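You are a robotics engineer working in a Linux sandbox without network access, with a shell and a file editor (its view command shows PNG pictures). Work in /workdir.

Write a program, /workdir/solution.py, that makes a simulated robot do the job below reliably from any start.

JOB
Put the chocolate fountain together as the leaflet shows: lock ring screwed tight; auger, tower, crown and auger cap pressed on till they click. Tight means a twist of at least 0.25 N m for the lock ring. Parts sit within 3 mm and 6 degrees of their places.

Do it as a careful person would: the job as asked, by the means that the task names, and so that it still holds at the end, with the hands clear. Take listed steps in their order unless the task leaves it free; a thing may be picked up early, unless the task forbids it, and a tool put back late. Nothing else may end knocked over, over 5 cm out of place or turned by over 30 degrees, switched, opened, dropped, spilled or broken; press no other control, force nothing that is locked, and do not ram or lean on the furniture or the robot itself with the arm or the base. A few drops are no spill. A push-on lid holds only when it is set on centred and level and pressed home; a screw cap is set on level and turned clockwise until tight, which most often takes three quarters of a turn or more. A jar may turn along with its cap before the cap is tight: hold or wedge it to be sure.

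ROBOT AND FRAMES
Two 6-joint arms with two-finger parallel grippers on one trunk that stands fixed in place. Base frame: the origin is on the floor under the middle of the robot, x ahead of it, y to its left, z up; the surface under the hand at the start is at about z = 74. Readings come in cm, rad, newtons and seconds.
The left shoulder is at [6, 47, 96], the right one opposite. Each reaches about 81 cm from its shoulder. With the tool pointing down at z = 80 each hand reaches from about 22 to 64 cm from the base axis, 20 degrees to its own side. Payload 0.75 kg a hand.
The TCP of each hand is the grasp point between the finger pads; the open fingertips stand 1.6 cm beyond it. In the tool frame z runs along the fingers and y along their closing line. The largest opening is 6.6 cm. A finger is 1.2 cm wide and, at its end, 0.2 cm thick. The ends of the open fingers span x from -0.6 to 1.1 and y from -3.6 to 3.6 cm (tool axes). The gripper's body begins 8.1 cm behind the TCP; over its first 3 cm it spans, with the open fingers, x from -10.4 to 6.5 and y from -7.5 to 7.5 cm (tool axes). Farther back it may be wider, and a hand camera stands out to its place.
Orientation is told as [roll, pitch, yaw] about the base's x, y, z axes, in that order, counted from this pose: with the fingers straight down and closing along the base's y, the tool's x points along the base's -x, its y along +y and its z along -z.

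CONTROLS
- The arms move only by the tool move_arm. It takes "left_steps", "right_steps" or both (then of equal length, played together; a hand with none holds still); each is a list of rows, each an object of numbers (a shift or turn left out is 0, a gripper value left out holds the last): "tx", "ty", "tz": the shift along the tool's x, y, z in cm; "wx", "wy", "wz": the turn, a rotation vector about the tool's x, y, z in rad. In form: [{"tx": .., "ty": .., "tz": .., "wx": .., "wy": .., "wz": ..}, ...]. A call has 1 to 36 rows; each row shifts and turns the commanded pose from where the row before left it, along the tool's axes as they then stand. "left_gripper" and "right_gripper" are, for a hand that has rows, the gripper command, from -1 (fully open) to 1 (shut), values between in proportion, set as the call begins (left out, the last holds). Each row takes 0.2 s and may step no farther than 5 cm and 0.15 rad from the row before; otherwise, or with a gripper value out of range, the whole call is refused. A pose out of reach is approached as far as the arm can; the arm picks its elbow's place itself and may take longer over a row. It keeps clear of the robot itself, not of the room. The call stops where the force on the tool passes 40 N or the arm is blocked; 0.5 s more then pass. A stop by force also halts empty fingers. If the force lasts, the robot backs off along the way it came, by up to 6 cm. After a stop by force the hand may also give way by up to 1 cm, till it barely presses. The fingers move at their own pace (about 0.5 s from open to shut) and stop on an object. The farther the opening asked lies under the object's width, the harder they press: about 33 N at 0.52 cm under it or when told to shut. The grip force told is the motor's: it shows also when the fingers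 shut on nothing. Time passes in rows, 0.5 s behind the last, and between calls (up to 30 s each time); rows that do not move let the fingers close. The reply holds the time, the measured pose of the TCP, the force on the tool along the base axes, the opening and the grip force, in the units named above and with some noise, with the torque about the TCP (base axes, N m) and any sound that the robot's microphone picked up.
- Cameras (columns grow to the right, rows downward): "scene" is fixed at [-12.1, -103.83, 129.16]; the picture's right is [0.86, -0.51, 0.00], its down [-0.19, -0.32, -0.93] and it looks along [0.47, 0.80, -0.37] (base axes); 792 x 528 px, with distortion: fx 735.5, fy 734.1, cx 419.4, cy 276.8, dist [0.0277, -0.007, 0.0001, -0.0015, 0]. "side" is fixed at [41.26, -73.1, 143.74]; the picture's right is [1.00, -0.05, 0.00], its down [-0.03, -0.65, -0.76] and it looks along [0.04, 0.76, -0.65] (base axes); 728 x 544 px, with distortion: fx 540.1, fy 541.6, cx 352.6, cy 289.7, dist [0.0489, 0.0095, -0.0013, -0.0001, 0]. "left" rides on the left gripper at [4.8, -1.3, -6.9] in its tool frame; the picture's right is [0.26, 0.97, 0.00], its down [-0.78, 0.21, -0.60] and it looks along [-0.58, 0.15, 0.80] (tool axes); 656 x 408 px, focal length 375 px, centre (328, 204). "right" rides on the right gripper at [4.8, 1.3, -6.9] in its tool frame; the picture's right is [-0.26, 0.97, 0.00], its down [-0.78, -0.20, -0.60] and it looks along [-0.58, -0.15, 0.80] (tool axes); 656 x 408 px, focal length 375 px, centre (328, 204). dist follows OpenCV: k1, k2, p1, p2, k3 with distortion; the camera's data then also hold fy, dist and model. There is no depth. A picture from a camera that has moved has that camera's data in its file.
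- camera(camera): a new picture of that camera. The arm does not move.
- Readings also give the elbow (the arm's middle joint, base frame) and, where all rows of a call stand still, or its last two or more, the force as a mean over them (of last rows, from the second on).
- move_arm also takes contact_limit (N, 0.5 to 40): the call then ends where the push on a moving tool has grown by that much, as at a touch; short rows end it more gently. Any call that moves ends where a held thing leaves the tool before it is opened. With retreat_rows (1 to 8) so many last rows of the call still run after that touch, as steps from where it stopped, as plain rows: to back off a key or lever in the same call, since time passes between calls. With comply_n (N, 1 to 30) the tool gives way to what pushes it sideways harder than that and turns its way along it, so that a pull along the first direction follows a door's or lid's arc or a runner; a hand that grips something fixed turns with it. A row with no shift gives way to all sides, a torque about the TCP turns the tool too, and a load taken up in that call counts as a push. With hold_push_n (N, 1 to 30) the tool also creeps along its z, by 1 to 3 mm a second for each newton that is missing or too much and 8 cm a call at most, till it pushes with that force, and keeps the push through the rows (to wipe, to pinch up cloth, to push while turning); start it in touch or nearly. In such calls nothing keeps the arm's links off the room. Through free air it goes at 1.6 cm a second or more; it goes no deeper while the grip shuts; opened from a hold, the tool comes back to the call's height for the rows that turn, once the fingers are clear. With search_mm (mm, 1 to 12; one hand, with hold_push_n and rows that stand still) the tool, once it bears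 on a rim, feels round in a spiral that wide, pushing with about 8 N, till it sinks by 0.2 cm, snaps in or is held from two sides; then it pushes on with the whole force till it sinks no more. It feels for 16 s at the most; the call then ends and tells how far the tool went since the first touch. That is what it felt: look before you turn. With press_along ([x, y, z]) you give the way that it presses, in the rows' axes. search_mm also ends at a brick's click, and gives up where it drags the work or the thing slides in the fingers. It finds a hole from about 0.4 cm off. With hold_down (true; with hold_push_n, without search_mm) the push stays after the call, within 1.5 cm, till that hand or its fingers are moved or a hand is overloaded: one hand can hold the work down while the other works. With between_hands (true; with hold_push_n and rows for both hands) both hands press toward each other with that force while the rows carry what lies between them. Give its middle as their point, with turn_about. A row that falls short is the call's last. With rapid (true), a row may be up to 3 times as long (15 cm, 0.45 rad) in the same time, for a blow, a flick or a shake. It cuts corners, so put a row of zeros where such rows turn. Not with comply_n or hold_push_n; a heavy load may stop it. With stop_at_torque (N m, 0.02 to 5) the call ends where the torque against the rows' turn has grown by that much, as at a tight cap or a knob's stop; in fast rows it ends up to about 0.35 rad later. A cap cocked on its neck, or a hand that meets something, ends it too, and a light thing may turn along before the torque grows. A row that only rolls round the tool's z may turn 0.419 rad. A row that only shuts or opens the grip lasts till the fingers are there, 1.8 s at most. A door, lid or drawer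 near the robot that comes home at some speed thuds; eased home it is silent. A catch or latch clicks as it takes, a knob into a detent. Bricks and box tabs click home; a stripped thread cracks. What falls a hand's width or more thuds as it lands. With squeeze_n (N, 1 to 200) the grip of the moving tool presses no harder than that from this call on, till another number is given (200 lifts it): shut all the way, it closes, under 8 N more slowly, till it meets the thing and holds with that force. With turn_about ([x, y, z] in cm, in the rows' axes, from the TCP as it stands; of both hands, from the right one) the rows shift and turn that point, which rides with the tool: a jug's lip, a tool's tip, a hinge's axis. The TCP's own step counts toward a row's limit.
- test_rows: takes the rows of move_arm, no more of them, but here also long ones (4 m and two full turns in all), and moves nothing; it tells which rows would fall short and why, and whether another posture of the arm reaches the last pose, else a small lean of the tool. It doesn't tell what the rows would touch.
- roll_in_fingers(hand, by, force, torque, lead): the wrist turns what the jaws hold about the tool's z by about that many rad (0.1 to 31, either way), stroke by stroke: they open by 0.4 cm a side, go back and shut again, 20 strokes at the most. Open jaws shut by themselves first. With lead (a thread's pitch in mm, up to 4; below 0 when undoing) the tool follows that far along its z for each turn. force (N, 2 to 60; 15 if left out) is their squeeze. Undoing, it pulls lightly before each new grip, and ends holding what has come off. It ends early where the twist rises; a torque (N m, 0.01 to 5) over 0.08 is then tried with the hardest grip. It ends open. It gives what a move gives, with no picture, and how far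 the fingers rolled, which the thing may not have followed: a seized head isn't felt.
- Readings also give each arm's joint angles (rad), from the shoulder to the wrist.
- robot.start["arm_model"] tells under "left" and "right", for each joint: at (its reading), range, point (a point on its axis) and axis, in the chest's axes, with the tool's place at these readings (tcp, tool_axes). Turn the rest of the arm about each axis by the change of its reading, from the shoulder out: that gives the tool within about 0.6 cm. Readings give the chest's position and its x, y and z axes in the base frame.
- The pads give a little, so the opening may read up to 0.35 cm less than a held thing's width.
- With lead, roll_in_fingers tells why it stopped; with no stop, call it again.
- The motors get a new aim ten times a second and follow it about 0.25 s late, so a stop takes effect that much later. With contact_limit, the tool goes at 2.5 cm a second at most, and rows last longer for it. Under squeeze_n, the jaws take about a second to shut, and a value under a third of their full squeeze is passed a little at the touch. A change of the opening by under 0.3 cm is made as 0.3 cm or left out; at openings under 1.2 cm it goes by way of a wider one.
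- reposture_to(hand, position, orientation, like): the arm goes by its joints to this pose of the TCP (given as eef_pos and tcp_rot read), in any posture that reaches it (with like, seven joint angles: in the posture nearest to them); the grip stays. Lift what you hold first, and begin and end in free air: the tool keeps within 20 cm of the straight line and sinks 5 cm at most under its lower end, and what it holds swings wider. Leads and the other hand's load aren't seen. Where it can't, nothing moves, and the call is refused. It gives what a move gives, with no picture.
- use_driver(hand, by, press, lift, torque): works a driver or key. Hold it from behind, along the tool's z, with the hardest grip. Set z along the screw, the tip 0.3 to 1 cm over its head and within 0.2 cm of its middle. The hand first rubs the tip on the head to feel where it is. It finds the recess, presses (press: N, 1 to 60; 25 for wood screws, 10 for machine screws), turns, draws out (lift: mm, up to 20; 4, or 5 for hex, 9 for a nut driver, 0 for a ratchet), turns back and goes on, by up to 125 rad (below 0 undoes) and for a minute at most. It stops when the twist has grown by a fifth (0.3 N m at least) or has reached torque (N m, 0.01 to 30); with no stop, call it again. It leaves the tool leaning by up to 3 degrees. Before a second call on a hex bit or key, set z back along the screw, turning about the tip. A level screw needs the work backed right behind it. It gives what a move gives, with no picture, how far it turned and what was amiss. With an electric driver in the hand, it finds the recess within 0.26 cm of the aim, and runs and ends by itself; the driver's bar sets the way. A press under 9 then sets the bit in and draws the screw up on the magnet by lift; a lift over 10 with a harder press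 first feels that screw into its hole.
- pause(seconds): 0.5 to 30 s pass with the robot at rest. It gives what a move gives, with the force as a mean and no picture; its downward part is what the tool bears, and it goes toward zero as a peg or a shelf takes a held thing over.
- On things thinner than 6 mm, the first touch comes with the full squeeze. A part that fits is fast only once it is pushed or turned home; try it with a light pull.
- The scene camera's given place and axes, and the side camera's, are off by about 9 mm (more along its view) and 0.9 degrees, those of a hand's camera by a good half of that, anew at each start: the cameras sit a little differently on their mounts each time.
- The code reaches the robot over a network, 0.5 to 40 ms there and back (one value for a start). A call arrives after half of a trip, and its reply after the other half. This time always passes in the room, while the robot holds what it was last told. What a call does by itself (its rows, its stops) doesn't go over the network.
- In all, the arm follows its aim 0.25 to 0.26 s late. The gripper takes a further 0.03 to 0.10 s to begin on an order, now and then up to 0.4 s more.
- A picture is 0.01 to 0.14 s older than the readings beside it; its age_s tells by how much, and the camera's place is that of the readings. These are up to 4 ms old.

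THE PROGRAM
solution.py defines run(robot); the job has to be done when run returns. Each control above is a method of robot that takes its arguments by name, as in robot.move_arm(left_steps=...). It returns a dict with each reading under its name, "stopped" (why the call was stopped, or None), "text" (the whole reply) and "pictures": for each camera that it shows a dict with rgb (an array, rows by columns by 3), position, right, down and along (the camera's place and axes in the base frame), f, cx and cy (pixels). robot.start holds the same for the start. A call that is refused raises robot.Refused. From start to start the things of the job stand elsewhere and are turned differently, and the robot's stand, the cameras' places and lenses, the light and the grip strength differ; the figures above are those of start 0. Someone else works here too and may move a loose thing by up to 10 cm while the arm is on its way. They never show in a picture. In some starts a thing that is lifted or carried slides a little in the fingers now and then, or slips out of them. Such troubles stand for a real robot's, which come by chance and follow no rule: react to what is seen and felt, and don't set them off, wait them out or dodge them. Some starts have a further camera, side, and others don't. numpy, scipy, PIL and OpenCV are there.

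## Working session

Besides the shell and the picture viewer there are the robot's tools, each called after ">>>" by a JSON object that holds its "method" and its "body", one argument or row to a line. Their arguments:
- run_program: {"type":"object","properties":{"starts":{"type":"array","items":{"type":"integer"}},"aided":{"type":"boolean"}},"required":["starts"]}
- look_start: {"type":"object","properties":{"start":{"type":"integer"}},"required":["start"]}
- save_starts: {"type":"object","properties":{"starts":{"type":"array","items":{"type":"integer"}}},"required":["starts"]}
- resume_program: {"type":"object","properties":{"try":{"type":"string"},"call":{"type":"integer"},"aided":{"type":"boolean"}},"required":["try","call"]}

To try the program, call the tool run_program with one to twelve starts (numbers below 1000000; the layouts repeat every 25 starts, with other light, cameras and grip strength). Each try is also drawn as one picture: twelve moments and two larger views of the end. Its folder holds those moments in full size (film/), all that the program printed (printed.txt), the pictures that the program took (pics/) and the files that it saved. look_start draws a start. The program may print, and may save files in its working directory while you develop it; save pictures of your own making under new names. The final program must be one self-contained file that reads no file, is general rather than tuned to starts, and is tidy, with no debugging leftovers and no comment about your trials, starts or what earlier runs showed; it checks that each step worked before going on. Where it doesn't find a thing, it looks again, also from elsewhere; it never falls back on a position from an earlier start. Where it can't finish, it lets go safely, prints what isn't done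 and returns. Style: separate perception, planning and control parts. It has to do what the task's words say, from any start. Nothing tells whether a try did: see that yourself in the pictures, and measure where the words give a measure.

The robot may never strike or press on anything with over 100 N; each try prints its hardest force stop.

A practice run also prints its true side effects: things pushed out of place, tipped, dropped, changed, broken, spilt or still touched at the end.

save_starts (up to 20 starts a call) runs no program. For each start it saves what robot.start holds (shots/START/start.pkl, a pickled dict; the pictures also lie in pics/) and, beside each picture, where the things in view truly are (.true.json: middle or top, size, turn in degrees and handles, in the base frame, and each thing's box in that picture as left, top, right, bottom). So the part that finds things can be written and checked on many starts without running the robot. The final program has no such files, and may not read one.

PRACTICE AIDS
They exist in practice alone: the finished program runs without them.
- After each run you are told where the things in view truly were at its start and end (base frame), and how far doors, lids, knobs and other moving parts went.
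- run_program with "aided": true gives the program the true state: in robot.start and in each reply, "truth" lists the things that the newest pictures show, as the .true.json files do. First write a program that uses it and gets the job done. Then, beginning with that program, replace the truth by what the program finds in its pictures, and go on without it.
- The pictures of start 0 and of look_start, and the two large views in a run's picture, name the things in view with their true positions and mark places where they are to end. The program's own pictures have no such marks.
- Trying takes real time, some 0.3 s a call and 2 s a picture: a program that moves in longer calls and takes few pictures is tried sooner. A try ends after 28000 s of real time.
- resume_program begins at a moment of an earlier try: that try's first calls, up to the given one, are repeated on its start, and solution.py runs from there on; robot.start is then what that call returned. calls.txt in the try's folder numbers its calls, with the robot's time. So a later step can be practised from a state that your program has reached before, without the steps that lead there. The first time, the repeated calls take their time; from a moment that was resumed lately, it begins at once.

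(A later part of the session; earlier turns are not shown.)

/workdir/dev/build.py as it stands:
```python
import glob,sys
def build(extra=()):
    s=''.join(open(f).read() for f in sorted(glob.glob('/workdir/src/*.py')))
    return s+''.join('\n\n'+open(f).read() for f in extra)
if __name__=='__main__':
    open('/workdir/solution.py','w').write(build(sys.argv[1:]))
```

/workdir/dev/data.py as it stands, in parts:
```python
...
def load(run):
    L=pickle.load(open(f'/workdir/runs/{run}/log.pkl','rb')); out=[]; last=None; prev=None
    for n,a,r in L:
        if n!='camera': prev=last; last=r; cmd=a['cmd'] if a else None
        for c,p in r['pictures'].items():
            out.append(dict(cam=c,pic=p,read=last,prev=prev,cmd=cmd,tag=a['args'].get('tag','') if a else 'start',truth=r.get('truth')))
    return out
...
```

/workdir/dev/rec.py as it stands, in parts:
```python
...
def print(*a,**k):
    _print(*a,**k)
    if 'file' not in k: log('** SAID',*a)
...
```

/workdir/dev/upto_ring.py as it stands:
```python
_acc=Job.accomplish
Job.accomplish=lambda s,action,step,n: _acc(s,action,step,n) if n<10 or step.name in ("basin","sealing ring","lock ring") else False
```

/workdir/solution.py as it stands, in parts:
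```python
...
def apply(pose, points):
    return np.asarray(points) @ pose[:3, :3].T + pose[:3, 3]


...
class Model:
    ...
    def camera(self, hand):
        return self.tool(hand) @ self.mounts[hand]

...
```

```bash
cd /workdir; cp dev/final_v12.py solution.py; sed -n '/^class Arm/,/^# The job/p' solution.py
```

```text
class Arm:
    """One soft arm. A joint moves only once its aim leads it by enough to overcome its friction."""

    STIFFNESS = np.array([70.0, 230.0, 220.0, 10.0, 100.0, 8.0])
    FRICTION = np.array([0.23, 0.15, 0.26, 0.17, 0.13, 0.38]) * DEG
    DROOP = np.array([(0, 0, 0), (0.89, 0.58, 0.27), (0, 0.58, 0.2), (0, 0, 0.5), (0, 0, 0.6), (0, 0, 0)]) * DEG / 30
    HARDEST = 33.0
    SCATTER = np.array([0.04, 0.08, 0.08, 0.04, 0.04, 0.05]) * DEG

    def __init__(self, rig, hand):
        self.rig, self.hand, self.chain, self.model = rig, hand, rig.chains[hand], rig.model
        self.aim, self.trim, self.dropped = rig.poses[hand], np.zeros(6), False

    @property
    def q(self):
        return self.rig.joints[self.hand]

    @property
    def width(self):
        return self.rig.widths[self.hand]

    @property
    def pose(self):
        return self.model.arm(self.hand, self.q)[0]

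    def holds(self, width):
        """Whether the fingers still have something of a width between them."""
        return not self.dropped and self.width > width - 0.55 and self.rig.reply[self.hand + "_finger_force"] > 0.5

    @property
    def twist(self):
        """The torque against a clockwise turn about the vertical, as the wrist's roll feels it."""
        along = self.pose[:3, 2]
        return along @ self.rig.reply[self.hand + "_wrist_torque"] / along[2]

    def aim_for(self, q, heading=0.0, lead=0.0):
        """The aim that brings the joints to q from one side, against their sag and friction, with some lead."""
        pose, places, axes = self.chain.forward(q)
        links = np.diff([places[0], places[2], places[4], pose[:3, 3]], axis=0)
        sag = (self.DROOP * (axes @ np.cross(links, Z).T)).sum(1)
        friction = self.FRICTION + 0.5 * abs(sag)
        return q + sag + self.trim + lead + friction * (np.tanh(2 * lead / friction) if heading is None else heading)

    def learn(self, miss, heading):
        """Trims the sag, which grows with a load, by how far the joints have missed their goal in free air."""
        self.trim = np.clip(0.95 * self.trim + 0.15 * miss * abs(heading) * [0, 1, 1, 0, 0, 0], -0.3 * DEG, 0.3 * DEG)

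    def went_through(self, reply):
        """Takes a reply in, and tells whether the arm has followed its aim to the end."""
        self.rig.note(reply)
        self.dropped |= "left the tool" in reply["text"]
        if reply["stopped"] or "as far as the arm can" in reply["text"]:
            self.aim = self.rig.poses[self.hand]
            return False
        return True

    def send(self, aims, rest=0, **options):
        """Moves the aim through joint angles. Tells whether the arm went through with it."""
        rows = []
        for pose in (self.chain.forward(aim)[0] for aim in aims):
            change = difference(pose, self.aim)
            count = int(max(norm(change[:3]) / 4.5, norm(change[3:]) / 0.14)) + 1
            for _ in range(count):
                row = np.r_[change[:3] @ self.aim[:3, :3], change[3:] @ self.aim[:3, :3]] / count
                rows.append(dict(zip(("tx", "ty", "tz", "wx", "wy", "wz"), row.tolist())))
                self.aim = nudged(self.aim, change / count)
        rows += [{}] * rest
        calls = ({self.hand + "_steps": rows[first:first + 36], **options} for first in range(0, len(rows), 36))
        return all(self.went_through(self.rig.robot.move_arm(**call)) for call in calls)

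    def grip(self, opening):
        """Sets the fingers to an opening; at 0 they shut on what is there. Tells whether they were not stopped."""
        done = (opening and abs(opening - self.width) < 0.1
                or self.send([], rest=1, **{self.hand + "_gripper": float(np.clip(1 - 2 * opening / OPENING, -1, 1))}))
        self.dropped = False
        return done

    def swing(self, q):
        """Goes by the joints through free air, in halves where the robot finds no way for the whole."""
        aim = np.clip(self.aim_for(q, np.clip((q - self.q) / DEG, -1, 1)), Chain.LOW + 0.01, Chain.HIGH - 0.01)
        pose = self.chain.forward(aim)[0]
        angles = Rotation.from_matrix(pose[:3, :3] @ DOWNWARD).as_euler("xyz")
        try:
            reply = self.rig.robot.reposture_to(hand=self.hand, position=pose[:3, 3].tolist(),
                                                orientation=angles.tolist(), like=np.insert(aim, 2, 0).tolist())
        except self.rig.robot.Refused:
            return abs(q - self.q).max() > 15 * DEG and self.swing((self.q + q) / 2) and self.swing(q)
        self.aim = pose
        return self.went_through(reply)

    def follow(self, path, free=True, force=0.0, point=Z, **options):
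        """Moves through joint angles, leading each joint by its friction, and bearing down with a force at a point."""
        headings = np.diff([self.q, *path], axis=0)
        headings = np.sign(headings) * (abs(headings) > 1e-6)
        done = self.send([self.aim_for(q, heading, self.lead(q, force, point)) for q, heading in zip(path, headings)],
                         **options)
        if done and free and path:
            self.learn(path[-1] - self.q, headings[-1])
        return done

    def go(self, path, **options):
        """Follows a path on which nothing should stop the arm."""
        if not self.follow(path, **options):
            raise Setback(f"the {self.hand} hand has lost its load" if self.dropped else
                          f"the {self.hand} arm was stopped")

    def slide(self, rider, goal, pace=1.2, **options):
        """Takes a frame that rides on the tool straight to a goal."""
        path = self.model.line(self.hand, self.q, rider, goal, pace)
        if path is None:
            raise Setback("a straight move leaves the arm's reach")
        still = abs(path[-1] - self.q) < 0.04 * DEG
        self.go([np.where(still, self.q, q) for q in path], **options)

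    def sweep(self, rider, goal):
        """Works a part that bears on a rim through the middle of its goal, and round about it."""
        toward = unit((goal[:3, 3] - (self.pose @ rider)[:3, 3]) * [1, 1, 0] + 1e-6)
        shifts = ([reach * toward for reach in np.arange(-0.1, 0.4, 0.08)]
                  + [rotation(angle * Z) @ toward * (0.4 - 0.025 * angle) for angle in np.arange(0.6, 13, 0.6)])
        path = [self.model.reach(self.hand, self.q, rider, shifted(goal, shift)) for shift in shifts]
        self.go([q for q in path if q is not None], free=False)

    def settle(self, rider, goal, across, along, turn=0.6 * DEG, tries=5):
        """Brings the rider onto the goal's z axis within tolerances, moving as few joints as will do."""
        tolerance = np.array([across, across, along, turn, turn])
        for attempt in range(tries):
            error, slopes = self.model.miss(self.hand, self.q, rider, upright_on(goal, self.pose @ rider))
            error, slopes = error[:5] / tolerance, slopes[:5] / tolerance[:, None]
            if max(norm(error[:2]), abs(error[2]), norm(error[3:])) < 1 + 0.15 * attempt:
                return True
            scatter = np.linalg.norm(slopes, axis=0) * self.SCATTER
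            choices = []
            for used in list(itertools.product((0, 1), repeat=6))[1:]:
                levers = slopes * used
                moves = np.linalg.solve(levers.T @ levers + 100 * np.eye(6), levers.T @ error)
                choices.append((norm(levers @ moves - error) ** 2 + (scatter ** 2 + 0.05) @ used
                                + 100 * moves @ moves, moves))
            self.go([self.q + min(choices, key=lambda choice: choice[0])[1]])
        return False

    def lead(self, q, force, point):
        """How far the joints' aims have to lead q for a downward force (N) at a point of the tool."""
        return -force * self.model.levers(self.hand, q, point)[2] / 100 / self.STIFFNESS

    def push(self, force, point, rows=4, toward=None):
        """Bears down on what the tool touches, and may draw the tool toward a nearby pose as well."""
        q = self.model.reach(self.hand, self.q, None, toward) if toward is not None else None
        lead = self.lead(self.q, force, point) + (0.0 if q is None else q - self.q)
        return self.blend(self.aim_for(self.q, None, lead), rows)

    def press(self, point):
        """Bears down on a point of the tool, harder at each yield, and keeps the tool from wandering off sideways."""
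        start, offset, level = self.pose, np.zeros(6), np.array([1, 1, 0, 1, 1, 1])
        for force in (6, 11, 16, 20, 24, 27, 30, 33, 36):
            drift = difference(start, self.pose) * level
            offset += 0.6 * drift
            if (self.rig.reply[self.hand + "_contact_force"][2] > self.HARDEST
                    or not self.push(force, point, toward=nudged(self.pose, drift + offset))):
                return
            yield True

    def wrench(self, rider, goal):
        """Twists what the fingers hold clockwise, under a light push. Gives the most twist."""
        self.push(3, rider[:3, 3], rows=2)
        start, most = self.q, 0.0
        for angle in range(2, 13, 2):
            q = self.model.reach(self.hand, start, rider, spun(goal, -angle * DEG))
            if q is None or not self.send([self.aim_for(q, None, self.lead(q, 3, rider[:3, 3]))]):
                break
            most = max(most, (self.twist + self.rig.reply[self.hand + "_wrist_torque"][2]) / 2)
            if most > AMPLE_TWIST:
                break
        self.blend(self.aim_for(self.q) + (self.chain.refined(self.q, self.aim) - self.q) * [0, 0, 0, 0, 0, 0.5], 3)
        return most

    def relax(self):
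        """Takes the aim back to where the arm is, so that it bears on nothing."""
        return self.blend(self.aim_for(self.q), 3)

    def blend(self, aim, rows):
        last = self.chain.refined(self.q, self.aim)
        return self.send([last + (aim - last) * (k + 1) / rows for k in range(rows)])


# ======================================================================================
# The job
```

```bash
cd /workdir/dev; python build.py rec.py upto_ring.py; sed -n '/    def arc/,/^class /p' ../solution.py | head -40
```

```text
    def arc(self, hand, q, rider, goal, way, room, shift=0.0):
        """Postures that turn the rider about the goal's axis, one way, as far as the arm comfortably can.

        The axis itself goes by a shift during the first quarter turn.
        """
        path = [q]
        for angle in np.arange(1, 30) * 7 * DEG:
            q = self.model.reach(hand, q, rider, shifted(spun(goal, way * angle), shift * min(1, angle / (90 * DEG))))
            if (q is None or abs(q - path[-1]).max() > 20 * DEG or room.body(q) < min(0.6, room.body(path[-1]) - 0.05)
                    or self.strain(q) > max(1.0, self.strain(path[-1]))
                    or self.model.reach(hand, q, None, backed(self.model.arm(hand, q)[0], STANDOFF)) is None):
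                break
            path.append(q)
        return path[1:]

    def viewpoints(self, hand, target, distance, elevations, room):
        """Postures from which a hand's camera has a point between its fingers, as (cost, posture, bearing)."""
        found, radial = [], self.model.chains[hand].azimuth(target)
        for turn, elevation, farther in itertools.product(range(-90, 91, 15), elevations, (0, 6)):
            seen = np.array([4.8, 0, -6.9]) + (distance + farther) * np.array([-np.sin(28 * DEG), 0, np.cos(28 * DEG)])
            axes = leaning(radial + turn * DEG, (62 - elevation) * DEG)
            q = self.posture(hand, frame(seen), frame(target, axes))
            if q is not None and (target - axes @ seen)[0] > Terrain.DECK_EDGE - 2:
                cost = (self.strain(q) + self.tightness(room.clearance(q, OPENING), 2.5, 4.5) / 3
                        + 0.05 * farther + 0.1 * (turn * DEG) ** 2 + 0.05 * q[3] ** 2)
                found.append((cost, q, radial + turn * DEG))
        return sorted((item for item in found if item[0] < np.inf), key=lambda item: item[0])

    def route(self, hand, start, goal, width, room):
        """The postures to swing through on a short, low and clear way from start to goal, or None.

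        It may lead by detours from either end: up, back toward the shoulder, and on toward the other end.
        """
        def travel(a, b):
            return float(abs(a - b) @ [60, 60, 45, 15, 25, 10])

        def is_clear(a, b):
            for u in np.linspace(0, 1, int(travel(a, b) / 2.5) + 2)[1:-1]:
                q = a + u * (b - a)
                if room.clearance(q, width) < min(2.5, *(gap + 0.05 * travel(q, end) for end, gap in ends)):
```

>>> {"method": "run_program", "body": {
  "starts": [117,92,17,42,142,102],
  "aided": true
}}

```text
start 117: the program ran to its end; ended at 306 s after 250 calls; force stops 0; side effects: none; picture: runs/073_start117/film.png
truly, at the start (base frame, cm): fountain base middle [34.1, 8.0, 79.0], turned -10.0 degrees; fountain basin middle [36.8, 40.5, 76.0], turned -176.0 degrees; sealing ring middle [57.1, 30.1, 74.4], turned 104.0 degrees; large tier middle [39.1, -13.0, 75.8], turned 99.0 degrees; medium tier middle [52.7, 6.7, 75.5], turned 103.0 degrees; small tier middle [34.9, -29.1, 75.3], turned -113.0 degrees; lock ring middle [34.4, 24.3, 74.7], turned -76.0 degrees; auger middle [60.1, 43.4, 82.8], turned 54.0 degrees; fountain tower middle [52.1, -29.0, 76.2], turned -23.0 degrees; fountain crown middle [52.4, -14.3, 75.3], turned -93.0 degrees; auger cap middle [49.2, 43.8, 74.9], turned 102.0 degrees; auger block middle [60.1, 43.4, 74.9], turned -126.0 degrees
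truly, at the end (base frame, cm): fountain base middle [34.1, 8.0, 79.0], turned -9.0 degrees; fountain basin middle [34.1, 8.1, 82.2], turned 164.0 degrees; sealing ring middle [34.1, 8.1, 81.0], turned 68.0 degrees; large tier middle [39.1, -13.0, 75.8], turned 99.0 degrees; medium tier middle [52.7, 6.7, 75.5], turned 103.0 degrees; small tier middle [34.9, -29.1, 75.3], turned -113.0 degrees; lock ring middle [34.1, 8.0, 82.1], turned -93.0 degrees; auger middle [60.1, 43.4, 82.8], turned 54.0 degrees; fountain tower middle [52.1, -29.0, 76.2], turned -23.0 degrees; fountain crown middle [52.4, -14.3, 75.3], turned -93.0 degrees; auger cap middle [49.2, 43.8, 74.9], turned 102.0 degrees; basket slat middle [43.5, -40.7, 76.4], turned 0.0 degrees; basket slat middle [43.5, -43.9, 76.4], turned 0.0 degrees; basket slat middle [43.5, -47.1, 76.4], turned 0.0 degrees; basket slat middle [43.5, -50.3, 76.4], turned 0.0 degrees; slat block middle [43.5, -45.5, 74.9], turned -90.0 degrees
Not put on: auger, tower, large tier, medium tier, small tier, crown, auger cap

start 92: the program ran to its end; ended at 314 s after 251 calls; force stops 0; side effects: none; picture: runs/073_start92/film.png
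truly, at the start (base frame, cm): fountain base middle [34.1, 8.0, 79.0], turned -10.0 degrees; fountain basin middle [36.8, 40.5, 76.0], turned -176.0 degrees; sealing ring middle [57.1, 30.1, 74.4], turned 104.0 degrees; large tier middle [39.1, -13.0, 75.8], turned 99.0 degrees; medium tier middle [52.7, 6.7, 75.5], turned 103.0 degrees; small tier middle [34.9, -29.1, 75.3], turned -113.0 degrees; lock ring middle [34.4, 24.3, 74.7], turned -76.0 degrees; auger middle [60.1, 43.4, 82.8], turned 54.0 degrees; fountain tower middle [52.1, -29.0, 76.2], turned -23.0 degrees; fountain crown middle [52.4, -14.3, 75.3], turned -93.0 degrees; auger cap middle [49.2, 43.8, 74.9], turned 102.0 degrees; auger block middle [60.1, 43.4, 74.9], turned -126.0 degrees; fountain leaflet middle [77.1, 0.2, 87.3], turned -75.0 degrees
truly, at the end (base frame, cm): fountain base middle [34.0, 8.2, 79.0], turned -9.0 degrees; fountain basin middle [34.1, 8.2, 82.2], turned 164.0 degrees; sealing ring middle [34.0, 8.2, 81.0], turned 70.0 degrees; large tier middle [39.1, -13.0, 75.8], turned 99.0 degrees; medium tier middle [52.7, 6.7, 75.5], turned 103.0 degrees; small tier middle [34.9, -29.1, 75.3], turned -113.0 degrees; lock ring middle [34.0, 8.2, 82.1], turned -93.0 degrees; auger middle [60.1, 43.4, 82.8], turned 54.0 degrees; fountain tower middle [52.1, -29.0, 76.2], turned -23.0 degrees; fountain crown middle [52.4, -14.3, 75.3], turned -93.0 degrees; auger cap middle [49.2, 43.8, 74.9], turned 102.0 degrees; basket slat middle [43.5, -40.7, 76.4], turned 0.0 degrees; basket slat middle [43.5, -43.9, 76.4], turned 0.0 degrees; basket slat middle [43.5, -47.1, 76.4], turned 0.0 degrees; basket slat middle [43.5, -50.3, 76.4], turned 0.0 degrees; slat block middle [43.5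, -45.5, 74.9], turned -90.0 degrees
Not put on: auger, tower, large tier, medium tier, small tier, crown, auger cap

start 17: the program ran to its end; ended at 312 s after 249 calls; force stops 0; side effects: none; picture: runs/073_start17/film.png
truly, at the start (base frame, cm): fountain base middle [34.1, 8.0, 79.0], turned -10.0 degrees; fountain basin middle [36.8, 40.5, 76.0], turned -176.0 degrees; sealing ring middle [57.1, 30.1, 74.4], turned 104.0 degrees; large tier middle [39.1, -13.0, 75.8], turned 99.0 degrees; medium tier middle [52.7, 6.7, 75.5], turned 103.0 degrees; small tier middle [34.9, -29.1, 75.3], turned -113.0 degrees; lock ring middle [34.4, 24.3, 74.7], turned -76.0 degrees; auger middle [60.1, 43.4, 82.8], turned 54.0 degrees; fountain tower middle [52.1, -29.0, 76.2], turned -23.0 degrees; fountain crown middle [52.4, -14.3, 75.3], turned -93.0 degrees; auger cap middle [49.2, 43.8, 74.9], turned 102.0 degrees
truly, at the end (base frame, cm): fountain base middle [34.1, 8.1, 79.0], turned -9.0 degrees; fountain basin middle [34.1, 8.1, 82.2], turned 164.0 degrees; sealing ring middle [34.1, 8.1, 81.0], turned 71.0 degrees; large tier middle [39.1, -13.0, 75.8], turned 99.0 degrees; medium tier middle [52.7, 6.7, 75.5], turned 103.0 degrees; small tier middle [34.9, -29.1, 75.3], turned -113.0 degrees; lock ring middle [34.1, 8.1, 82.1], turned -93.0 degrees; auger middle [60.1, 43.4, 82.8], turned 54.0 degrees; fountain tower middle [52.1, -29.0, 76.2], turned -23.0 degrees; fountain crown middle [52.4, -14.3, 75.3], turned -93.0 degrees; auger cap middle [49.2, 43.8, 74.9], turned 102.0 degrees; basket slat middle [43.5, -40.7, 76.4], turned 0.0 degrees; basket slat middle [43.5, -43.9, 76.4], turned 0.0 degrees; basket slat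 middle [43.5, -47.1, 76.4], turned 0.0 degrees; basket slat middle [43.5, -50.3, 76.4], turned 0.0 degrees; slat block middle [43.5, -45.5, 74.9], turned -90.0 degrees
Not put on: auger, tower, large tier, medium tier, small tier, crown, auger cap

start 42: the program ran to its end; ended at 306 s after 245 calls; force stops 0; side effects: none; picture: runs/073_start42/film.png
truly, at the start (base frame, cm): fountain base middle [34.1, 8.0, 79.0], turned -10.0 degrees; fountain basin middle [36.8, 40.5, 76.0], turned -176.0 degrees; sealing ring middle [57.1, 30.1, 74.4], turned 104.0 degrees; large tier middle [39.1, -13.0, 75.8], turned 99.0 degrees; medium tier middle [52.7, 6.7, 75.5], turned 103.0 degrees; small tier middle [34.9, -29.1, 75.3], turned -113.0 degrees; lock ring middle [34.4, 24.3, 74.7], turned -76.0 degrees; auger middle [60.1, 43.4, 82.8], turned 54.0 degrees; fountain tower middle [52.1, -29.0, 76.2], turned -23.0 degrees; fountain crown middle [52.4, -14.3, 75.3], turned -93.0 degrees; auger cap middle [49.2, 43.8, 74.9], turned 102.0 degrees; basket slat middle [43.5, -40.7, 76.4], turned 0.0 degrees; auger block middle [60.1, 43.4, 74.9], turned -126.0 degrees
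truly, at the end (base frame, cm): fountain base middle [34.1, 8.1, 79.0], turned -10.0 degrees; fountain basin middle [34.1, 8.1, 82.2], turned 164.0 degrees; sealing ring middle [34.0, 8.0, 81.0], turned 56.0 degrees; large tier middle [39.1, -13.0, 75.8], turned 99.0 degrees; medium tier middle [52.7, 6.7, 75.5], turned 103.0 degrees; small tier middle [34.9, -29.1, 75.3], turned -113.0 degrees; lock ring middle [34.1, 8.1, 82.1], turned -91.0 degrees; auger middle [60.1, 43.4, 82.8], turned 54.0 degrees; fountain tower middle [52.1, -29.0, 76.2], turned -23.0 degrees; fountain crown middle [52.4, -14.3, 75.3], turned -93.0 degrees; auger cap middle [49.2, 43.8, 74.9], turned 102.0 degrees; basket slat middle [43.5, -40.7, 76.4], turned 0.0 degrees; basket slat middle [43.5, -43.9, 76.4], turned 0.0 degrees; basket slat middle [43.5, -47.1, 76.4], turned 0.0 degrees; basket slat middle [43.5, -50.3, 76.4], turned 0.0 degrees; slat block middle [43.5, -45.5, 74.9], turned -90.0 degrees
Not put on: auger, tower, large tier, medium tier, small tier, crown, auger cap

start 142: the program ran to its end; ended at 303 s after 245 calls; force stops 0; side effects: none; picture: runs/073_start142/film.png
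truly, at the start (base frame, cm): fountain base middle [34.1, 8.0, 79.0], turned -10.0 degrees; fountain basin middle [36.8, 40.6, 76.0], turned -176.0 degrees; sealing ring middle [57.1, 30.1, 74.4], turned 104.0 degrees; large tier middle [39.1, -13.0, 75.8], turned 99.0 degrees; medium tier middle [52.7, 6.7, 75.5], turned 103.0 degrees; small tier middle [34.9, -29.1, 75.3], turned -113.0 degrees; lock ring middle [34.4, 24.3, 74.7], turned -76.0 degrees; auger middle [60.0, 43.4, 82.8], turned 54.0 degrees; fountain tower middle [52.1, -29.0, 76.2], turned -23.0 degrees; fountain crown middle [52.4, -14.3, 75.3], turned -93.0 degrees; auger cap middle [49.2, 43.8, 74.9], turned 102.0 degrees; auger block middle [60.0, 43.4, 74.9], turned -126.0 degrees
truly, at the end (base frame, cm): fountain base middle [34.1, 8.0, 79.0], turned -11.0 degrees; fountain basin middle [34.1, 8.0, 82.2], turned 162.0 degrees; sealing ring middle [34.1, 8.0, 81.0], turned 68.0 degrees; large tier middle [39.1, -13.0, 75.8], turned 99.0 degrees; medium tier middle [52.7, 6.7, 75.5], turned 103.0 degrees; small tier middle [34.9, -29.1, 75.3], turned -113.0 degrees; lock ring middle [34.1, 8.0, 82.1], turned -91.0 degrees; auger middle [60.0, 43.4, 82.8], turned 54.0 degrees; fountain tower middle [52.1, -29.0, 76.2], turned -23.0 degrees; fountain crown middle [52.4, -14.3, 75.3], turned -93.0 degrees; auger cap middle [49.2, 43.8, 74.9], turned 102.0 degrees; basket slat middle [43.5, -40.7, 76.4], turned 0.0 degrees; basket slat middle [43.5, -43.9, 76.4], turned 0.0 degrees; basket slat middle [43.5, -47.1, 76.4], turned 0.0 degrees; basket slat middle [43.5, -50.3, 76.4], turned 0.0 degrees; slat block middle [43.5, -45.5, 74.9], turned -90.0 degrees
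Not put on: auger, tower, large tier, medium tier, small tier, crown, auger cap

start 102: the program ran to its end; ended at 319 s after 275 calls; force stops 0; side effects: none; picture: runs/073_start102/film.png
truly, at the start (base frame, cm): fountain base middle [50.9, 5.9, 79.0], turned -73.0 degrees; fountain basin middle [35.7, 42.8, 76.0], turned 106.0 degrees; sealing ring middle [61.5, 29.4, 74.4], turned 16.0 degrees; large tier middle [32.0, -18.6, 75.8], turned -5.0 degrees; medium tier middle [49.8, -22.0, 75.5], turned 55.0 degrees; small tier middle [33.7, -32.8, 75.3], turned -150.0 degrees; lock ring middle [51.9, 30.4, 74.7], turned 143.0 degrees; auger middle [51.2, 41.9, 82.8], turned 85.0 degrees; fountain tower middle [64.9, -39.4, 76.2], turned 144.0 degrees; fountain crown middle [34.0, 5.6, 75.3], turned 24.0 degrees; auger cap middle [48.4, 20.0, 74.9], turned 36.0 degrees; auger block middle [51.2, 41.9, 74.9], turned -95.0 degrees; basket slat middle [43.5, -45.7, 76.4], turned 0.0 degrees
truly, at the end (base frame, cm): fountain base middle [50.9, 5.9, 79.0], turned -72.0 degrees; fountain basin middle [50.8, 5.9, 82.2], turned 58.0 degrees; sealing ring middle [50.9, 6.0, 81.0], turned -7.0 degrees; large tier middle [32.0, -18.6, 75.8], turned -5.0 degrees; medium tier middle [49.8, -22.0, 75.5], turned 55.0 degrees; small tier middle [33.7, -32.8, 75.3], turned -150.0 degrees; lock ring middle [50.9, 5.9, 82.1], turned 78.0 degrees; auger middle [51.2, 41.9, 82.8], turned 85.0 degrees; fountain tower middle [64.9, -39.4, 76.2], turned 144.0 degrees; fountain crown middle [34.0, 5.6, 75.3], turned 24.0 degrees; auger cap middle [48.4, 20.0, 74.9], turned 36.0 degrees; basket slat middle [43.5, -45.7, 76.4], turned 0.0 degrees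; basket slat middle [43.5, -48.9, 76.4], turned 0.0 degrees; basket slat middle [43.5, -52.1, 76.4], turned 0.0 degrees; slat block middle [43.5, -50.5, 74.9], turned -90.0 degrees; basket slat middle [43.5, -55.3, 76.4], turned 0.0 degrees
Not put on: auger, tower, large tier, medium tier, small tier, crown, auger cap
```

```bash
cd /workdir; cp dev/final_v12.py solution.py
```

```text
(no output)
```

```bash
cd /workdir; for s in 117 92 17; do python dev/strokes2.py 073_start$s 1 | cut -c1-200; echo; done; grep -n "ARC -1" -B6 -A6 runs/073_start117/log.txt | sed -n 1,50p | cut -c1-220
```

```text
180 move  2   [ 33.98   7.47  84.02] aim-meas [-0.06  0.08 -0.01] [ 0.10  0.10  0.00] F [ 2.00 -1.20  6.70] w 4.84
181 move 24 T [ 33.56   7.95  83.96] aim-meas [ 0.18 -0.07  1.10] [-0.80 -0.90 -0.70] F [ 4.30 -5.50 -0.30] w 4.84
182 move  3   [ 33.56   7.95  83.96] aim-meas [ 0.30 -0.42  1.21] [-1.30 -0.90  0.20] F [-1.10  2.10 -1.70] w 4.84
185 move  1   [ 33.51   8.00  83.96] aim-meas [ 0.35 -0.47  1.21] [-1.40 -1.10  0.20] F [-1.70  2.60 -0.70] w 6.24
186 move 29   [ 33.95   7.77  83.97] aim-meas [ 0.53 -0.16  1.66] [-1.60 -1.20  0.40] F [ 5.40 -8.10 -1.50] w 6.24
188 move  1   [ 34.01   7.68  83.95] aim-meas [ 0.57 -0.75  1.61] [-1.80 -1.30 -0.20] F [-1.60  3.20 -1.00] w 6.24
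189 move  1   [ 34.08   7.64  84.01] aim-meas [ 0.50 -0.71  1.55] [-1.70 -1.20 -0.10] F [-4.10  5.30  0.20] w 4.82
190 move  2   [ 34.09   7.63  83.99] aim-meas [-0.05  0.05  0.03] [ 0.00  0.10  0.00] F [ 3.30 -4.40  6.90] w 4.82
191 move 29 T [ 33.55   7.93  83.90] aim-meas [ 0.26  0.03  1.16] [-0.70 -0.90 -0.70] F [ 4.40 -4.30 -0.20] w 4.82
192 move  3   [ 33.55   7.94  83.89] aim-meas [ 0.33 -0.47  1.26] [-1.40 -1.10  0.20] F [-1.00  2.20  0.90] w 4.82

177 move  2   [ 33.96   7.48  84.05] aim-meas [ 0.00 -0.00  0.03] [-0.10 -0.00 -0.00] F [-1.20  1.20 10.30] w 4.83
178 move 24 T [ 33.56   7.91  83.95] aim-meas [ 0.23 -0.00  1.17] [-0.80 -0.90 -0.50] F [ 5.20 -8.20  0.30] w 4.83
179 move  3   [ 33.55   7.92  83.95] aim-meas [ 0.38 -0.51  1.24] [-1.50 -1.10  0.30] F [-4.90  5.20 -0.40] w 4.83
182 move  1   [ 33.63   7.83  83.97] aim-meas [ 0.30 -0.42  1.22] [-1.20 -1.00  0.20] F [ 1.30 -3.00 -1.20] w 6.23
183 move 29   [ 33.91   7.66  84.04] aim-meas [ 0.59 -0.09  1.60] [-1.60 -1.20  0.70] F [ 5.90 -6.30 -1.70] w 6.23
185 move  1   [ 33.92   7.66  84.02] aim-meas [ 0.69 -0.43  1.29] [-1.60 -1.30  0.20] F [-4.40  4.80 -1.10] w 6.23
186 move  1   [ 33.99   7.58  84.05] aim-meas [ 0.62 -0.34  1.23] [-1.60 -1.20  0.30] F [-1.20  0.30 -1.10] w 6.23
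187 move  1   [ 34.04   7.61  84.04] aim-meas [ 0.57 -0.37  1.24] [-1.60 -1.20  0.20] F [ 0.90 -1.10  0.10] w 4.83
188 move  2   [ 34.04   7.62  84.03] aim-meas [-0.02 -0.00  0.00] [-0.00  0.00  0.00] F [-0.70  0.70  6.20] w 4.83
189 move 29 T [ 33.52   7.95  83.91] aim-meas [ 0.52 -0.22  0.47] [-0.60 -0.80 -0.20] F [-5.00  6.90  3.10] w 4.83
190 move  3   [ 33.51   7.95  83.92] aim-meas [ 0.36 -0.48  1.22] [-1.40 -1.00  0.10] F [-1.90  2.40 -0.50] w 4.83

175 move  2   [ 33.96   7.44  84.13] aim-meas [-0.08  0.04 -0.05] [ 0.00  0.20  0.10] F [ 1.60 -0.90  8.50] w 4.83
176 move 24 T [ 33.57   7.96  84.05] aim-meas [ 0.32 -0.25  0.39] [-0.60 -0.30 -0.40] F [-3.10  5.30  2.20] w 4.83
177 move  3   [ 33.58   7.94  84.05] aim-meas [ 0.30 -0.41  1.17] [-1.40 -1.10  0.10] F [ 0.80 -1.00 -0.10] w 4.83
180 move  1   [ 33.63   7.88  84.06] aim-meas [ 0.25 -0.35  1.16] [-1.20 -0.90  0.10] F [ 1.60 -0.80 -0.10] w 6.24
181 move 29   [ 33.84   7.85  83.84] aim-meas [ 0.54 -0.27  1.75] [-1.80 -1.30  0.60] F [ 3.00 -5.50 -2.70] w 6.24
183 move  1   [ 34.20   7.43  84.29] aim-meas [ 0.46 -0.50  1.24] [-1.50 -1.30 -0.30] F [-1.20  0.60 -0.20] w 6.24
184 move  1   [ 34.15   7.59  84.07] aim-meas [ 0.07 -0.19  0.93] [-1.00 -0.60  0.00] F [ 2.70 -3.30  0.60] w 6.24
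185 move  1   [ 34.14   7.61  84.05] aim-meas [ 0.08 -0.21  0.95] [-1.00 -0.60  0.10] F [ 2.90 -4.70  2.20] w 4.83
186 move  2   [ 34.15   7.61  84.03] aim-meas [-0.07  0.09 -0.04] [ 0.10  0.10 -0.10] F [ 2.20 -1.20  7.20] w 4.83
187 move 29 T [ 33.55   7.97  83.93] aim-meas [ 0.38 -0.20  0.40] [-0.40 -0.50 -0.20] F [-5.20  6.50  5.00] w 4.83
188 move  3   [ 33.55   7.96  83.95] aim-meas [ 0.30 -0.40  1.15] [-1.30 -1.10  0.00] F [ 1.50 -1.40  0.00] w 4.83

420-== screw lock ring
421-== watch right 0.0
422-  #177 t=178.8 repo r0 (38.80 -8.77 91.11) F(-6 -4 2) T-0.02 w 6.6 0.0
423-  #178 P80 l base:0.83/102 basin:0.80/232 lock ring:0.93/241 sealing ring:0.97/33 
424-  #179 P81 r base:0.68/96 basin:0.85/241 lock ring:0.90/63 sealing ring:0.71/56 
425-    > lock ring mid(-0.02 0.03 7.98) foot(-0.02 0.02) lean(0.0 0.2) TRUE(0.0 0.0 8.0) tilt 0 yaw -86.0 baseyaw -10.0
426:    ARC -1 24 shift (0.00 0.00 0.00) goal (34.18 8.69 82.01) rider (0.29 0.00 1.91) first (-0.05 -0.03 -0.00) mid (-0.43 0.03 -0.01) end (-0.43 0.44 0.00)
427-  #180 t=180.2 move l2 (33.98 7.47 84.02) F(2 -1 7) T0.00 w 4.84 29.4
428-  #181 t=187.5 move l24 (33.56 7.95 83.96) F(4 -6 -0) T0.12 w 4.84 30.0
429-  #182 t=188.6 move l3 (33.56 7.95 83.96) F(-1 2 -2) T-0.05 w 4.84 29.5
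430-  #183 P82 l base:0.79/99 basin:0.95/232 lock ring:0.89/233 sealing ring:1.00/33 
431-  #184 P83 r base:0.67/87 basin:0.83/230 lock ring:0.91/43 sealing ring:0.76/45 
432-    > lock ring mid(-0.05 0.02 7.88) foot(-0.05 0.01) lean(-0.0 0.5) TRUE(0.0 0.0 7.9) tilt 0 yaw 106.0 baseyaw -10.0
433-  #185 t=189.9 move l1 (33.51 8.00 83.96) F(-2 3 -1) T0.03 w 6.24 0.2
434-  #186 t=196.4 move l29 (33.95 7.77 83.97) F(5 -8 -2) T-0.04 w 6.24 0.0
435-  #187 P84 l base:0.78/97 basin:0.83/268 
436-  #188 t=197.2 move l1 (34.01 7.68 83.95) F(-2 3 -1) T0.02 w 6.24 0.1
437-    settled True (0.07 -0.01 0.10) (0.2 0.5) q (53 32 86 3 59 35)
438-  #189 t=198.7 move l1 (34.08 7.64 84.01) F(-4 5 0) T-0.01 w 4.82 30.1
439:    ARC -1 29 shift (-0.01 -0.09 -0.00) goal (34.19 8.77 81.91) rider (0.34 -0.00 1.96) first (-0.02 -0.04 0.00) mid (-0.49 -0.21 0.01) end (-0.52 0.26 -0.01)
440-  #190 t=199.7 move l2 (34.09 7.63 83.99) F(3 -4 7) T0.00 w 4.82 30.1
441-  #191 t=208.4 move l29 (33.55 7.93 83.90) F(4 -4 -0) T0.12 w 4.82 30.4
442-  #192 t=209.6 move l3 (33.55 7.94 83.89) F(-1 2 1) T-0.04 w 4.82 30.0
443-  #193 P85 l base:0.80/101 basin:0.97/231 lock ring:0.92/222 sealing ring:0.97/33 
444-  #194 P86 r base:0.67/87 basin:0.85/229 lock ring:0.97/40 sealing ring:0.67/42 
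445-    > lock ring mid(-0.05 0.02 7.76) foot(-0.05 0.02) lean(-0.1 0.1) TRUE(0.0 0.0 7.8) tilt 0 yaw -97.0 baseyaw -10.0
446-  #195 t=210.9 move l1 (33.63 7.83 83.91) F(3 -4 0) T0.03 w 6.22 0.0
447-  #196 t=217.3 move l29 (33.99 7.75 83.95) F(5 -7 -2) T-0.13 w 6.22 0.0
448-  #197 P87 l base:0.80/97 basin:0.83/272 
449-  #198 t=218.2 move l1 (34.07 7.69 83.97) F(1 -2 -0) T0.04 w 6.22 0.0
450-    settled True (0.02 -0.06 -0.04) (0.0 0.3) q (53 32 86 3 59 35)
451-  #199 t=219.6 move l1 (34.06 7.64 83.95) F(3 -4 1) T0.04 w 4.82 29.7
452:    ARC -1 29 shift (-0.01 -0.08 -0.00) goal (34.19 8.77 81.79) rider (0.31 0.00 2.02) first (-0.02 -0.04 0.00) mid (-0.46 -0.20 0.01) end (-0.48 0.24 -0.01)
453-  #200 t=220.6 move l2 (34.07 7.64 83.93) F(5 -6 9) T-0.03 w 4.82 30.2
454-  #201 t=227.7 move l29 (33.54 7.92 83.84) F(4 -6 -0) T0.15 w 4.82 29.9
455-  #202 t=228.9 move l3 (33.54 7.92 83.84) F(0 -0 -0) T0.03 w 4.82 29.8
456-  #203 P88 l base:0.82/99 basin:0.96/231 lock ring:0.89/218 sealing ring:1.00/30 
457-  #204 P89 r base:0.66/87 basin:0.86/230 lock ring:0.95/40 sealing ring:0.72/40 
458-    > lock ring mid(-0.05 0.01 7.64) foot(-0.05 0.01) lean(-0.1 0.3) TRUE(0.0 0.0 7.7) tilt 0 yaw 60.0 baseyaw -10.0
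459-  #205 t=230.2 move l1 (33.48 8.00 83.84) F(-1 1 -2) T-0.01 w 6.22 0.0
460-  #206 t=236.6 move l29 (34.03 7.75 83.78) F(3 -6 -3) T-0.07 w 6.22 0.2
461-  #207 P90 l base:0.74/101 basin:0.79/272 
462-  #208 t=237.5 move l1 (34.11 7.68 83.77) F(1 -2 -0) T0.06 w 6.22 0.0
463-    settled True (-0.03 -0.05 0.05) (0.1 0.2) q (53 33 86 3 59 36)
464-  #209 t=238.9 move l1 (34.08 7.63 83.77) F(0 -1 0) T0.01 w 4.82 29.6
465:    ARC -1 29 shift (0.00 -0.08 -0.00) goal (34.18 8.76 81.67) rider (0.33 -0.00 1.94) first (-0.01 -0.04 0.00) mid (-0.48 -0.22 0.00) end (-0.53 0.25 -0.01)
466-  #210 t=239.9 move l2 (34.09 7.63 83.75) F(-0 0 9) T-0.06 w 4.82 29.4
467-  #211 t=247.9 move l29 (33.53 7.94 83.65) F(0 -2 0) T0.18 w 4.82 30.3
468-  #212 t=249.0 move l3 (33.53 7.95 83.65) F(-5 6 0) T0.01 w 4.82 30.4
469-  #213 P91 l base:0.80/103 basin:0.98/216 lock ring:0.94/216 sealing ring:0.96/28 
```

```bash
cd /workdir; cat > dev/mkcycle.py <<'E'
import pickle,sys
L=pickle.load(open('/workdir/runs/073_start117/log.pkl','rb'))
rows=[[round(r.get(a,0),6) for a in ("tx","ty","tz","wx","wy","wz")] for r in L[181][1]['left_steps']]
open('/workdir/solution.py','w').write(f"ROWS={rows}\n"+open('/workdir/dev/cycle.py').read()+"\n"+"\n".join(sys.argv[1:])+"\n")
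E
cat > dev/cycle.py <<'E'
import numpy as np
from scipy.spatial.transform import Rotation as R
K=("tx","ty","tz","wx","wy","wz"); N=20; SQ=None; SEED=0; JIT=0.0; BACK=24
def rows(a): return [dict(zip(K,map(float,r))) for r in a]
def inv(a): return [np.r_[-R.from_rotvec(r[3:]).inv().apply(r[:3]),-np.array(r[3:])] for r in a[::-1]]
def run(robot):
    rng=np.random.default_rng(SEED); last=[None]
    def tell(tag,r):
        T={t['name']:t for t in robot.camera(camera="right").get('truth',[])}
        g=lambda n:T.get(n,{}).get('yaw')
        s=(g('fountain base'),g('fountain basin'),g('sealing ring'))
        if last[0] is None or any(a is None or b is None or abs(a-b)>1 for a,b in zip(s,last[0])) or r['stopped']:
            print(tag,r['t'],r['left_eef_pos'],r['left_wrist_torque'],s,g('lock ring'),T.get('lock ring',{}).get('centre'),r['stopped'])
        last[0]=s
    if SQ: tell('sq',robot.move_arm(left_steps=[{}]*3,left_gripper=1.0,squeeze_n=SQ))
    tell('first',robot.move_arm(left_steps=rows(ROWS),stop_at_torque=0.2))
    for i in range(N):
        tell(f'b{i}',robot.move_arm(left_steps=rows(inv(ROWS[-BACK:]))))
        j=[np.r_[rng.normal(0,0.1,3),rng.normal(0,0.005,3)]*JIT]
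        r=robot.move_arm(left_steps=rows(j+inv(j)+ROWS[-BACK:]),stop_at_torque=0.2)
        tell(f'f{i}',r)
    last[0]=None; tell('end',r)
E
python dev/mkcycle.py "N=15"
```

```text
(no output)
```

>>> {"method": "resume_program", "body": {
  "try": "069_start117",
  "call": 173,
  "aided": true
}}

```text
start 117: the program ran to its end; ended at 402 s after 63 calls; force stops 0; side effects: cf lock is still touched; picture: runs/074_start117/film.png
truly, at the start (base frame, cm): fountain base middle [34.1, 8.0, 79.0], turned -10.0 degrees; fountain basin middle [36.8, 40.5, 76.0], turned -176.0 degrees; sealing ring middle [57.1, 30.1, 74.4], turned 104.0 degrees; large tier middle [39.1, -13.0, 75.8], turned 99.0 degrees; medium tier middle [52.7, 6.7, 75.5], turned 103.0 degrees; small tier middle [34.9, -29.1, 75.3], turned -113.0 degrees; lock ring middle [34.4, 24.3, 74.7], turned -76.0 degrees; auger middle [60.1, 43.4, 82.8], turned 54.0 degrees; fountain tower middle [52.1, -29.0, 76.2], turned -23.0 degrees; fountain crown middle [52.4, -14.3, 75.3], turned -93.0 degrees; auger cap middle [49.2, 43.8, 74.9], turned 102.0 degrees; auger block middle [60.1, 43.4, 74.9], turned -126.0 degrees
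truly, at the end (base frame, cm): fountain base middle [33.5, 7.8, 79.0], turned -18.0 degrees; fountain basin middle [33.5, 7.9, 82.2], turned 157.0 degrees; sealing ring middle [33.5, 7.8, 81.0], turned 43.0 degrees; large tier middle [39.1, -13.0, 75.8], turned 99.0 degrees; medium tier middle [52.7, 6.7, 75.5], turned 103.0 degrees; small tier middle [34.9, -29.1, 75.3], turned -113.0 degrees; lock ring middle [33.5, 7.8, 82.6], turned 104.0 degrees; auger middle [60.1, 43.4, 82.8], turned 54.0 degrees; fountain tower middle [52.1, -29.0, 76.2], turned -23.0 degrees; fountain crown middle [52.4, -14.3, 75.3], turned -93.0 degrees; auger cap middle [49.2, 43.8, 74.9], turned 102.0 degrees; basket slat middle [43.5, -40.7, 76.4], turned 0.0 degrees; basket slat middle [43.5, -43.9, 76.4], turned 0.0 degrees; fountain leaflet middle [77.1, 0.2, 87.3], turned -75.0 degrees; slat block middle [43.5, -45.5, 74.9], turned -90.0 degrees; basket slat middle [43.5, -47.1, 76.4], turned 0.0 degrees
first 181.2 [33.5, 7.99, 84.0] [-0.26, 0.1, 0.11] (-10.0, 164.0, 67.0) 105.0 [34.1, 8.0, 82.6] None
b0 186.5 [33.68, 7.29, 84.05] [0.16, -0.63, -0.13] (-13.0, 161.0, 64.0) -88.0 [33.8, 7.9, 82.7] None
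b7 289.9 [33.74, 7.32, 83.96] [0.08, -0.24, -0.15] (-13.0, 161.0, 64.0) -88.0 [33.8, 7.9, 82.7] None
f8 312.3 [33.15, 7.97, 83.86] [-0.05, 0.3, 0.1] (-14.0, 161.0, 47.0) 105.0 [33.8, 8.0, 82.6] None
b11 347.9 [33.46, 7.23, 83.92] [0.24, -0.06, -0.17] (-16.0, 158.0, 44.0) -89.0 [33.5, 7.9, 82.7] None
end 402.1 [32.86, 7.82, 83.76] [0.06, -0.2, 0.1] (-18.0, 157.0, 43.0) 104.0 [33.5, 7.8, 82.6] None
```

```bash
cd /workdir; cp dev/final_v12.py solution.py
```

```text
(no output)
```

```bash
cd /workdir; cat > dev/jerks.py <<'E'
import pickle,glob,os,numpy as np
tot=0
for d in sorted(glob.glob('runs/0[2-7]*')):
    f=d+'/log.pkl'
    if not os.path.exists(f): continue
    L=pickle.load(open(f,'rb'))
    idx=[i for i,(n,k,r) in enumerate(L) if 'stop_at_torque' in k]
    if not idx: continue
    last={}; out=[]; seen=False
    for i,(n,k,r) in enumerate(L):
        if isinstance(r,dict) and 'truth' in r and idx[0]-5<=i<=idx[-1]:
            seen=True
            for t in r['truth']:
                if t['name'] in('fountain base','fountain basin','sealing ring'):
                    if t['name'] in last:
                        j,y=last[t['name']]; dy=(t['yaw']-y+180)%360-180
                        if abs(dy)>3: out.append(f"{t['name'][-5:]} {dy:+.0f} [{j}-{i}] stroke {sum(x<i for x in idx)}/{len(idx)}{'T' if any(j<x<i for x in idx) else ''}")
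                    last[t['name']]=(i,t['yaw'])
    if seen: tot+=1; out and print(d[5:],out[:8])
print(tot)
E
python dev/jerks.py
```

```text
023_start2 [' ring +6 [191-192] stroke 3/9']
024_start8 [' ring +4 [175-176] stroke 2/11', ' base -4 [244-245] stroke 8/11', 'basin -4 [244-245] stroke 8/11', ' ring -4 [244-245] stroke 8/11', ' base -21 [279-280] stroke 9/11', 'basin -21 [279-280] stroke 9/11', ' ring -20 [279-280] stroke 9/11']
025_start11 [' ring +4 [176-177] stroke 1/14']
026_start10 [' base -5 [200-201] stroke 2/6', 'basin -6 [200-201] stroke 2/6', ' ring -5 [200-201] stroke 2/6']
026_start13 [' base -4 [207-208] stroke 2/6', 'basin -5 [207-208] stroke 2/6', ' ring -4 [207-208] stroke 2/6']
026_start14 ['basin +9 [200-201] stroke 4/6']
026_start6 [' ring +21 [186-187] stroke 1/6']
026_start8 [' base -5 [211-212] stroke 4/10', 'basin -5 [211-212] stroke 4/10', ' ring -5 [211-212] stroke 4/10', ' base -4 [227-228] stroke 6/10', 'basin -4 [227-228] stroke 6/10', ' ring -4 [227-228] stroke 6/10']
028_start29 [' ring -9 [191-192] stroke 2/6', 'basin -4 [218-219] stroke 5/6']
028_start36 ['basin +5 [248-249] stroke 8/14']
033_start53 ['basin +18 [208-209] stroke 2/6', ' ring +19 [208-209] stroke 2/6']
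033_start56 [' base +6 [208-209] stroke 2/7', 'basin +7 [208-209] stroke 2/7', ' ring +7 [208-209] stroke 2/7', 'basin +6 [232-233] stroke 5/7', ' ring +7 [232-233] stroke 5/7']
033_start58 [' base -4 [188-189] stroke 1/9', 'basin -4 [188-189] stroke 1/9', ' ring -4 [215-216] stroke 4/9']
033_start60 ['basin -7 [185-186] stroke 0/6', ' ring -6 [185-186] stroke 0/6']
033_start61 [' base +4 [197-198] stroke 1/11', 'basin +5 [197-198] stroke 1/11', ' ring +5 [197-198] stroke 1/11', ' base +7 [209-210] stroke 2/11', 'basin +7 [209-210] stroke 2/11', ' ring +6 [209-210] stroke 2/11', ' base +5 [221-222] stroke 3/11', 'basin +5 [221-222] stroke 3/11']
036_start58 [' base -5 [61-62] stroke 1/9', 'basin -5 [61-62] stroke 1/9', ' ring -4 [61-62] stroke 1/9', ' base -4 [69-70] stroke 2/9', ' base +4 [124-125] stroke 8/9', 'basin +4 [124-125] stroke 8/9']
039_start58 ['basin -4 [90-91] stroke 4/9']
040_start56 [' base +4 [69-70] stroke 1/6', 'basin +4 [69-70] stroke 1/6', ' ring +4 [69-70] stroke 1/6']
041_start76 ['basin -4 [286-287] stroke 5/6']
041_start79 [' ring -9 [186-187] stroke 0/6', ' base -5 [236-237] stroke 5/6', 'basin -6 [236-237] stroke 5/6', ' ring -6 [236-237] stroke 5/6']
049_start16 ['basin +9 [181-182] stroke 0/8', ' ring +7 [181-182] stroke 0/8', 'basin +41 [182-183] stroke 0/8', ' ring +22 [182-183] stroke 0/8']
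049_start21 [' ring -4 [228-229] stroke 5/14']
049_start22 [' base -4 [238-239] stroke 5/6', 'basin -4 [238-239] stroke 5/6', ' ring -4 [238-239] stroke 5/6']
049_start24 [' ring -8 [178-179] stroke 1/6']
051_start41 [' base +5 [236-237] stroke 7/8', 'basin +5 [236-237] stroke 7/8', ' ring +4 [236-237] stroke 7/8']
051_start45 [' ring +7 [181-182] stroke 1/6']
052_start41 [' base -5 [58-59] stroke 1/8', 'basin -5 [58-59] stroke 1/8', ' ring -4 [58-59] stroke 1/8', ' base -4 [66-67] stroke 2/8', 'basin -4 [66-67] stroke 2/8', ' ring -5 [66-67] stroke 2/8', ' ring -23 [90-91] stroke 5/8']
053_start41 [' ring -4 [79-80] stroke 3/8', ' ring -4 [106-107] stroke 6/8']
058_start67 [' ring -10 [194-195] stroke 2/6']
073_start42 [' ring -12 [187-188] stroke 2/6']
104
```

```bash
cd /workdir; cmp solution.py dev/final_v12.py && cmp solution.py runs/069_start90/solution.py && echo "solution.py is the tested version"; grep -h WRENCH runs/073_*/log.txt | tr '\n' ' '; echo; grep -nE "open\(|pickle|imwrite|imread|truth|print\(|TODO|debug|trial|earlier run|start [0-9]" solution.py; grep -nE "^(import|from) " solution.py; python -m pyflakes solution.py 2>&1 | head; awk 'length>120' solution.py | wc -l; sed -n 1,45p solution.py
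python - <<'E'
import glob,cv2,numpy as np,json
ims=[]
for s in (90,93,94,95,96,97,98,99,117,126,129,130):
    fs=sorted(glob.glob(f'/workdir/runs/069_start{s}/pics/*.png'),key=lambda f:int(f.split('/')[-1].split('_')[0]))
    im=cv2.imread(fs[-1])[::-1,::-1].copy(); im=cv2.resize(im,(400,249),interpolation=cv2.INTER_AREA)
    cv2.putText(im,str(s),(4,18),0,0.6,(0,255,255),2); ims.append(im)
cv2.imwrite('/tmp/ends.png',np.vstack([np.hstack(ims[i:i+4]) for i in (0,4,8)]))
E
```

```text
solution.py is the tested version
    WRENCH 0.5587912943886026     WRENCH 0.7394592534243263     WRENCH 0.6227479263812397     WRENCH 0.7200813750284669     WRENCH 0.6298377758501175     WRENCH 0.5099797411471061 
2374:                print(f"{step.name}: {setback}")
2390:        print("Not put on: " + ", ".join(undone) if undone else "The fountain is put together.")
11:import copy
12:import heapq
13:import itertools
14:from dataclasses import dataclass
16:import cv2
17:import numpy as np
18:from scipy.ndimage import distance_transform_edt, grey_closing, grey_opening
19:from scipy.spatial import cKDTree
20:from scipy.spatial.transform import Rotation
python3.13: No module named pyflakes
0
"""Puts the chocolate fountain together with two arms.

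Perception  fits the parts' outlines to the hand cameras' pictures. One Kalman filter holds
            the parts' poses and the errors of both arms, which it learns along the way.
Planning    picks grasps, viewpoints and paths that are in reach and clear of everything.
Control     moves the soft arms joint by joint against their friction, and presses.
Job         goes through the leaflet's steps and checks each before it begins the next.

Lengths are in cm, angles in rad, and poses are 4 x 4 matrices in the base frame.
"""
import copy
import heapq
import itertools
from dataclasses import dataclass

import cv2
import numpy as np
from scipy.ndimage import distance_transform_edt, grey_closing, grey_opening
from scipy.spatial import cKDTree
from scipy.spatial.transform import Rotation

TABLE = 74.0
HANDS = ("left", "right")
SIDE = {"left": 1.0, "right": -1.0}
OTHER = {"left": "right", "right": "left"}
X, Y, Z = np.eye(3)
DOWNWARD = np.diag([-1.0, 1.0, -1.0])
DEG = np.pi / 180


class Setback(Exception):
    """A step went wrong in a way that a fresh attempt may mend."""


class Impasse(Setback):
    """A step went wrong in a way that a fresh attempt would only make worse."""


# ======================================================================================
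# Geometry
# ======================================================================================

def norm(v):
    return float(np.linalg.norm(v))
```

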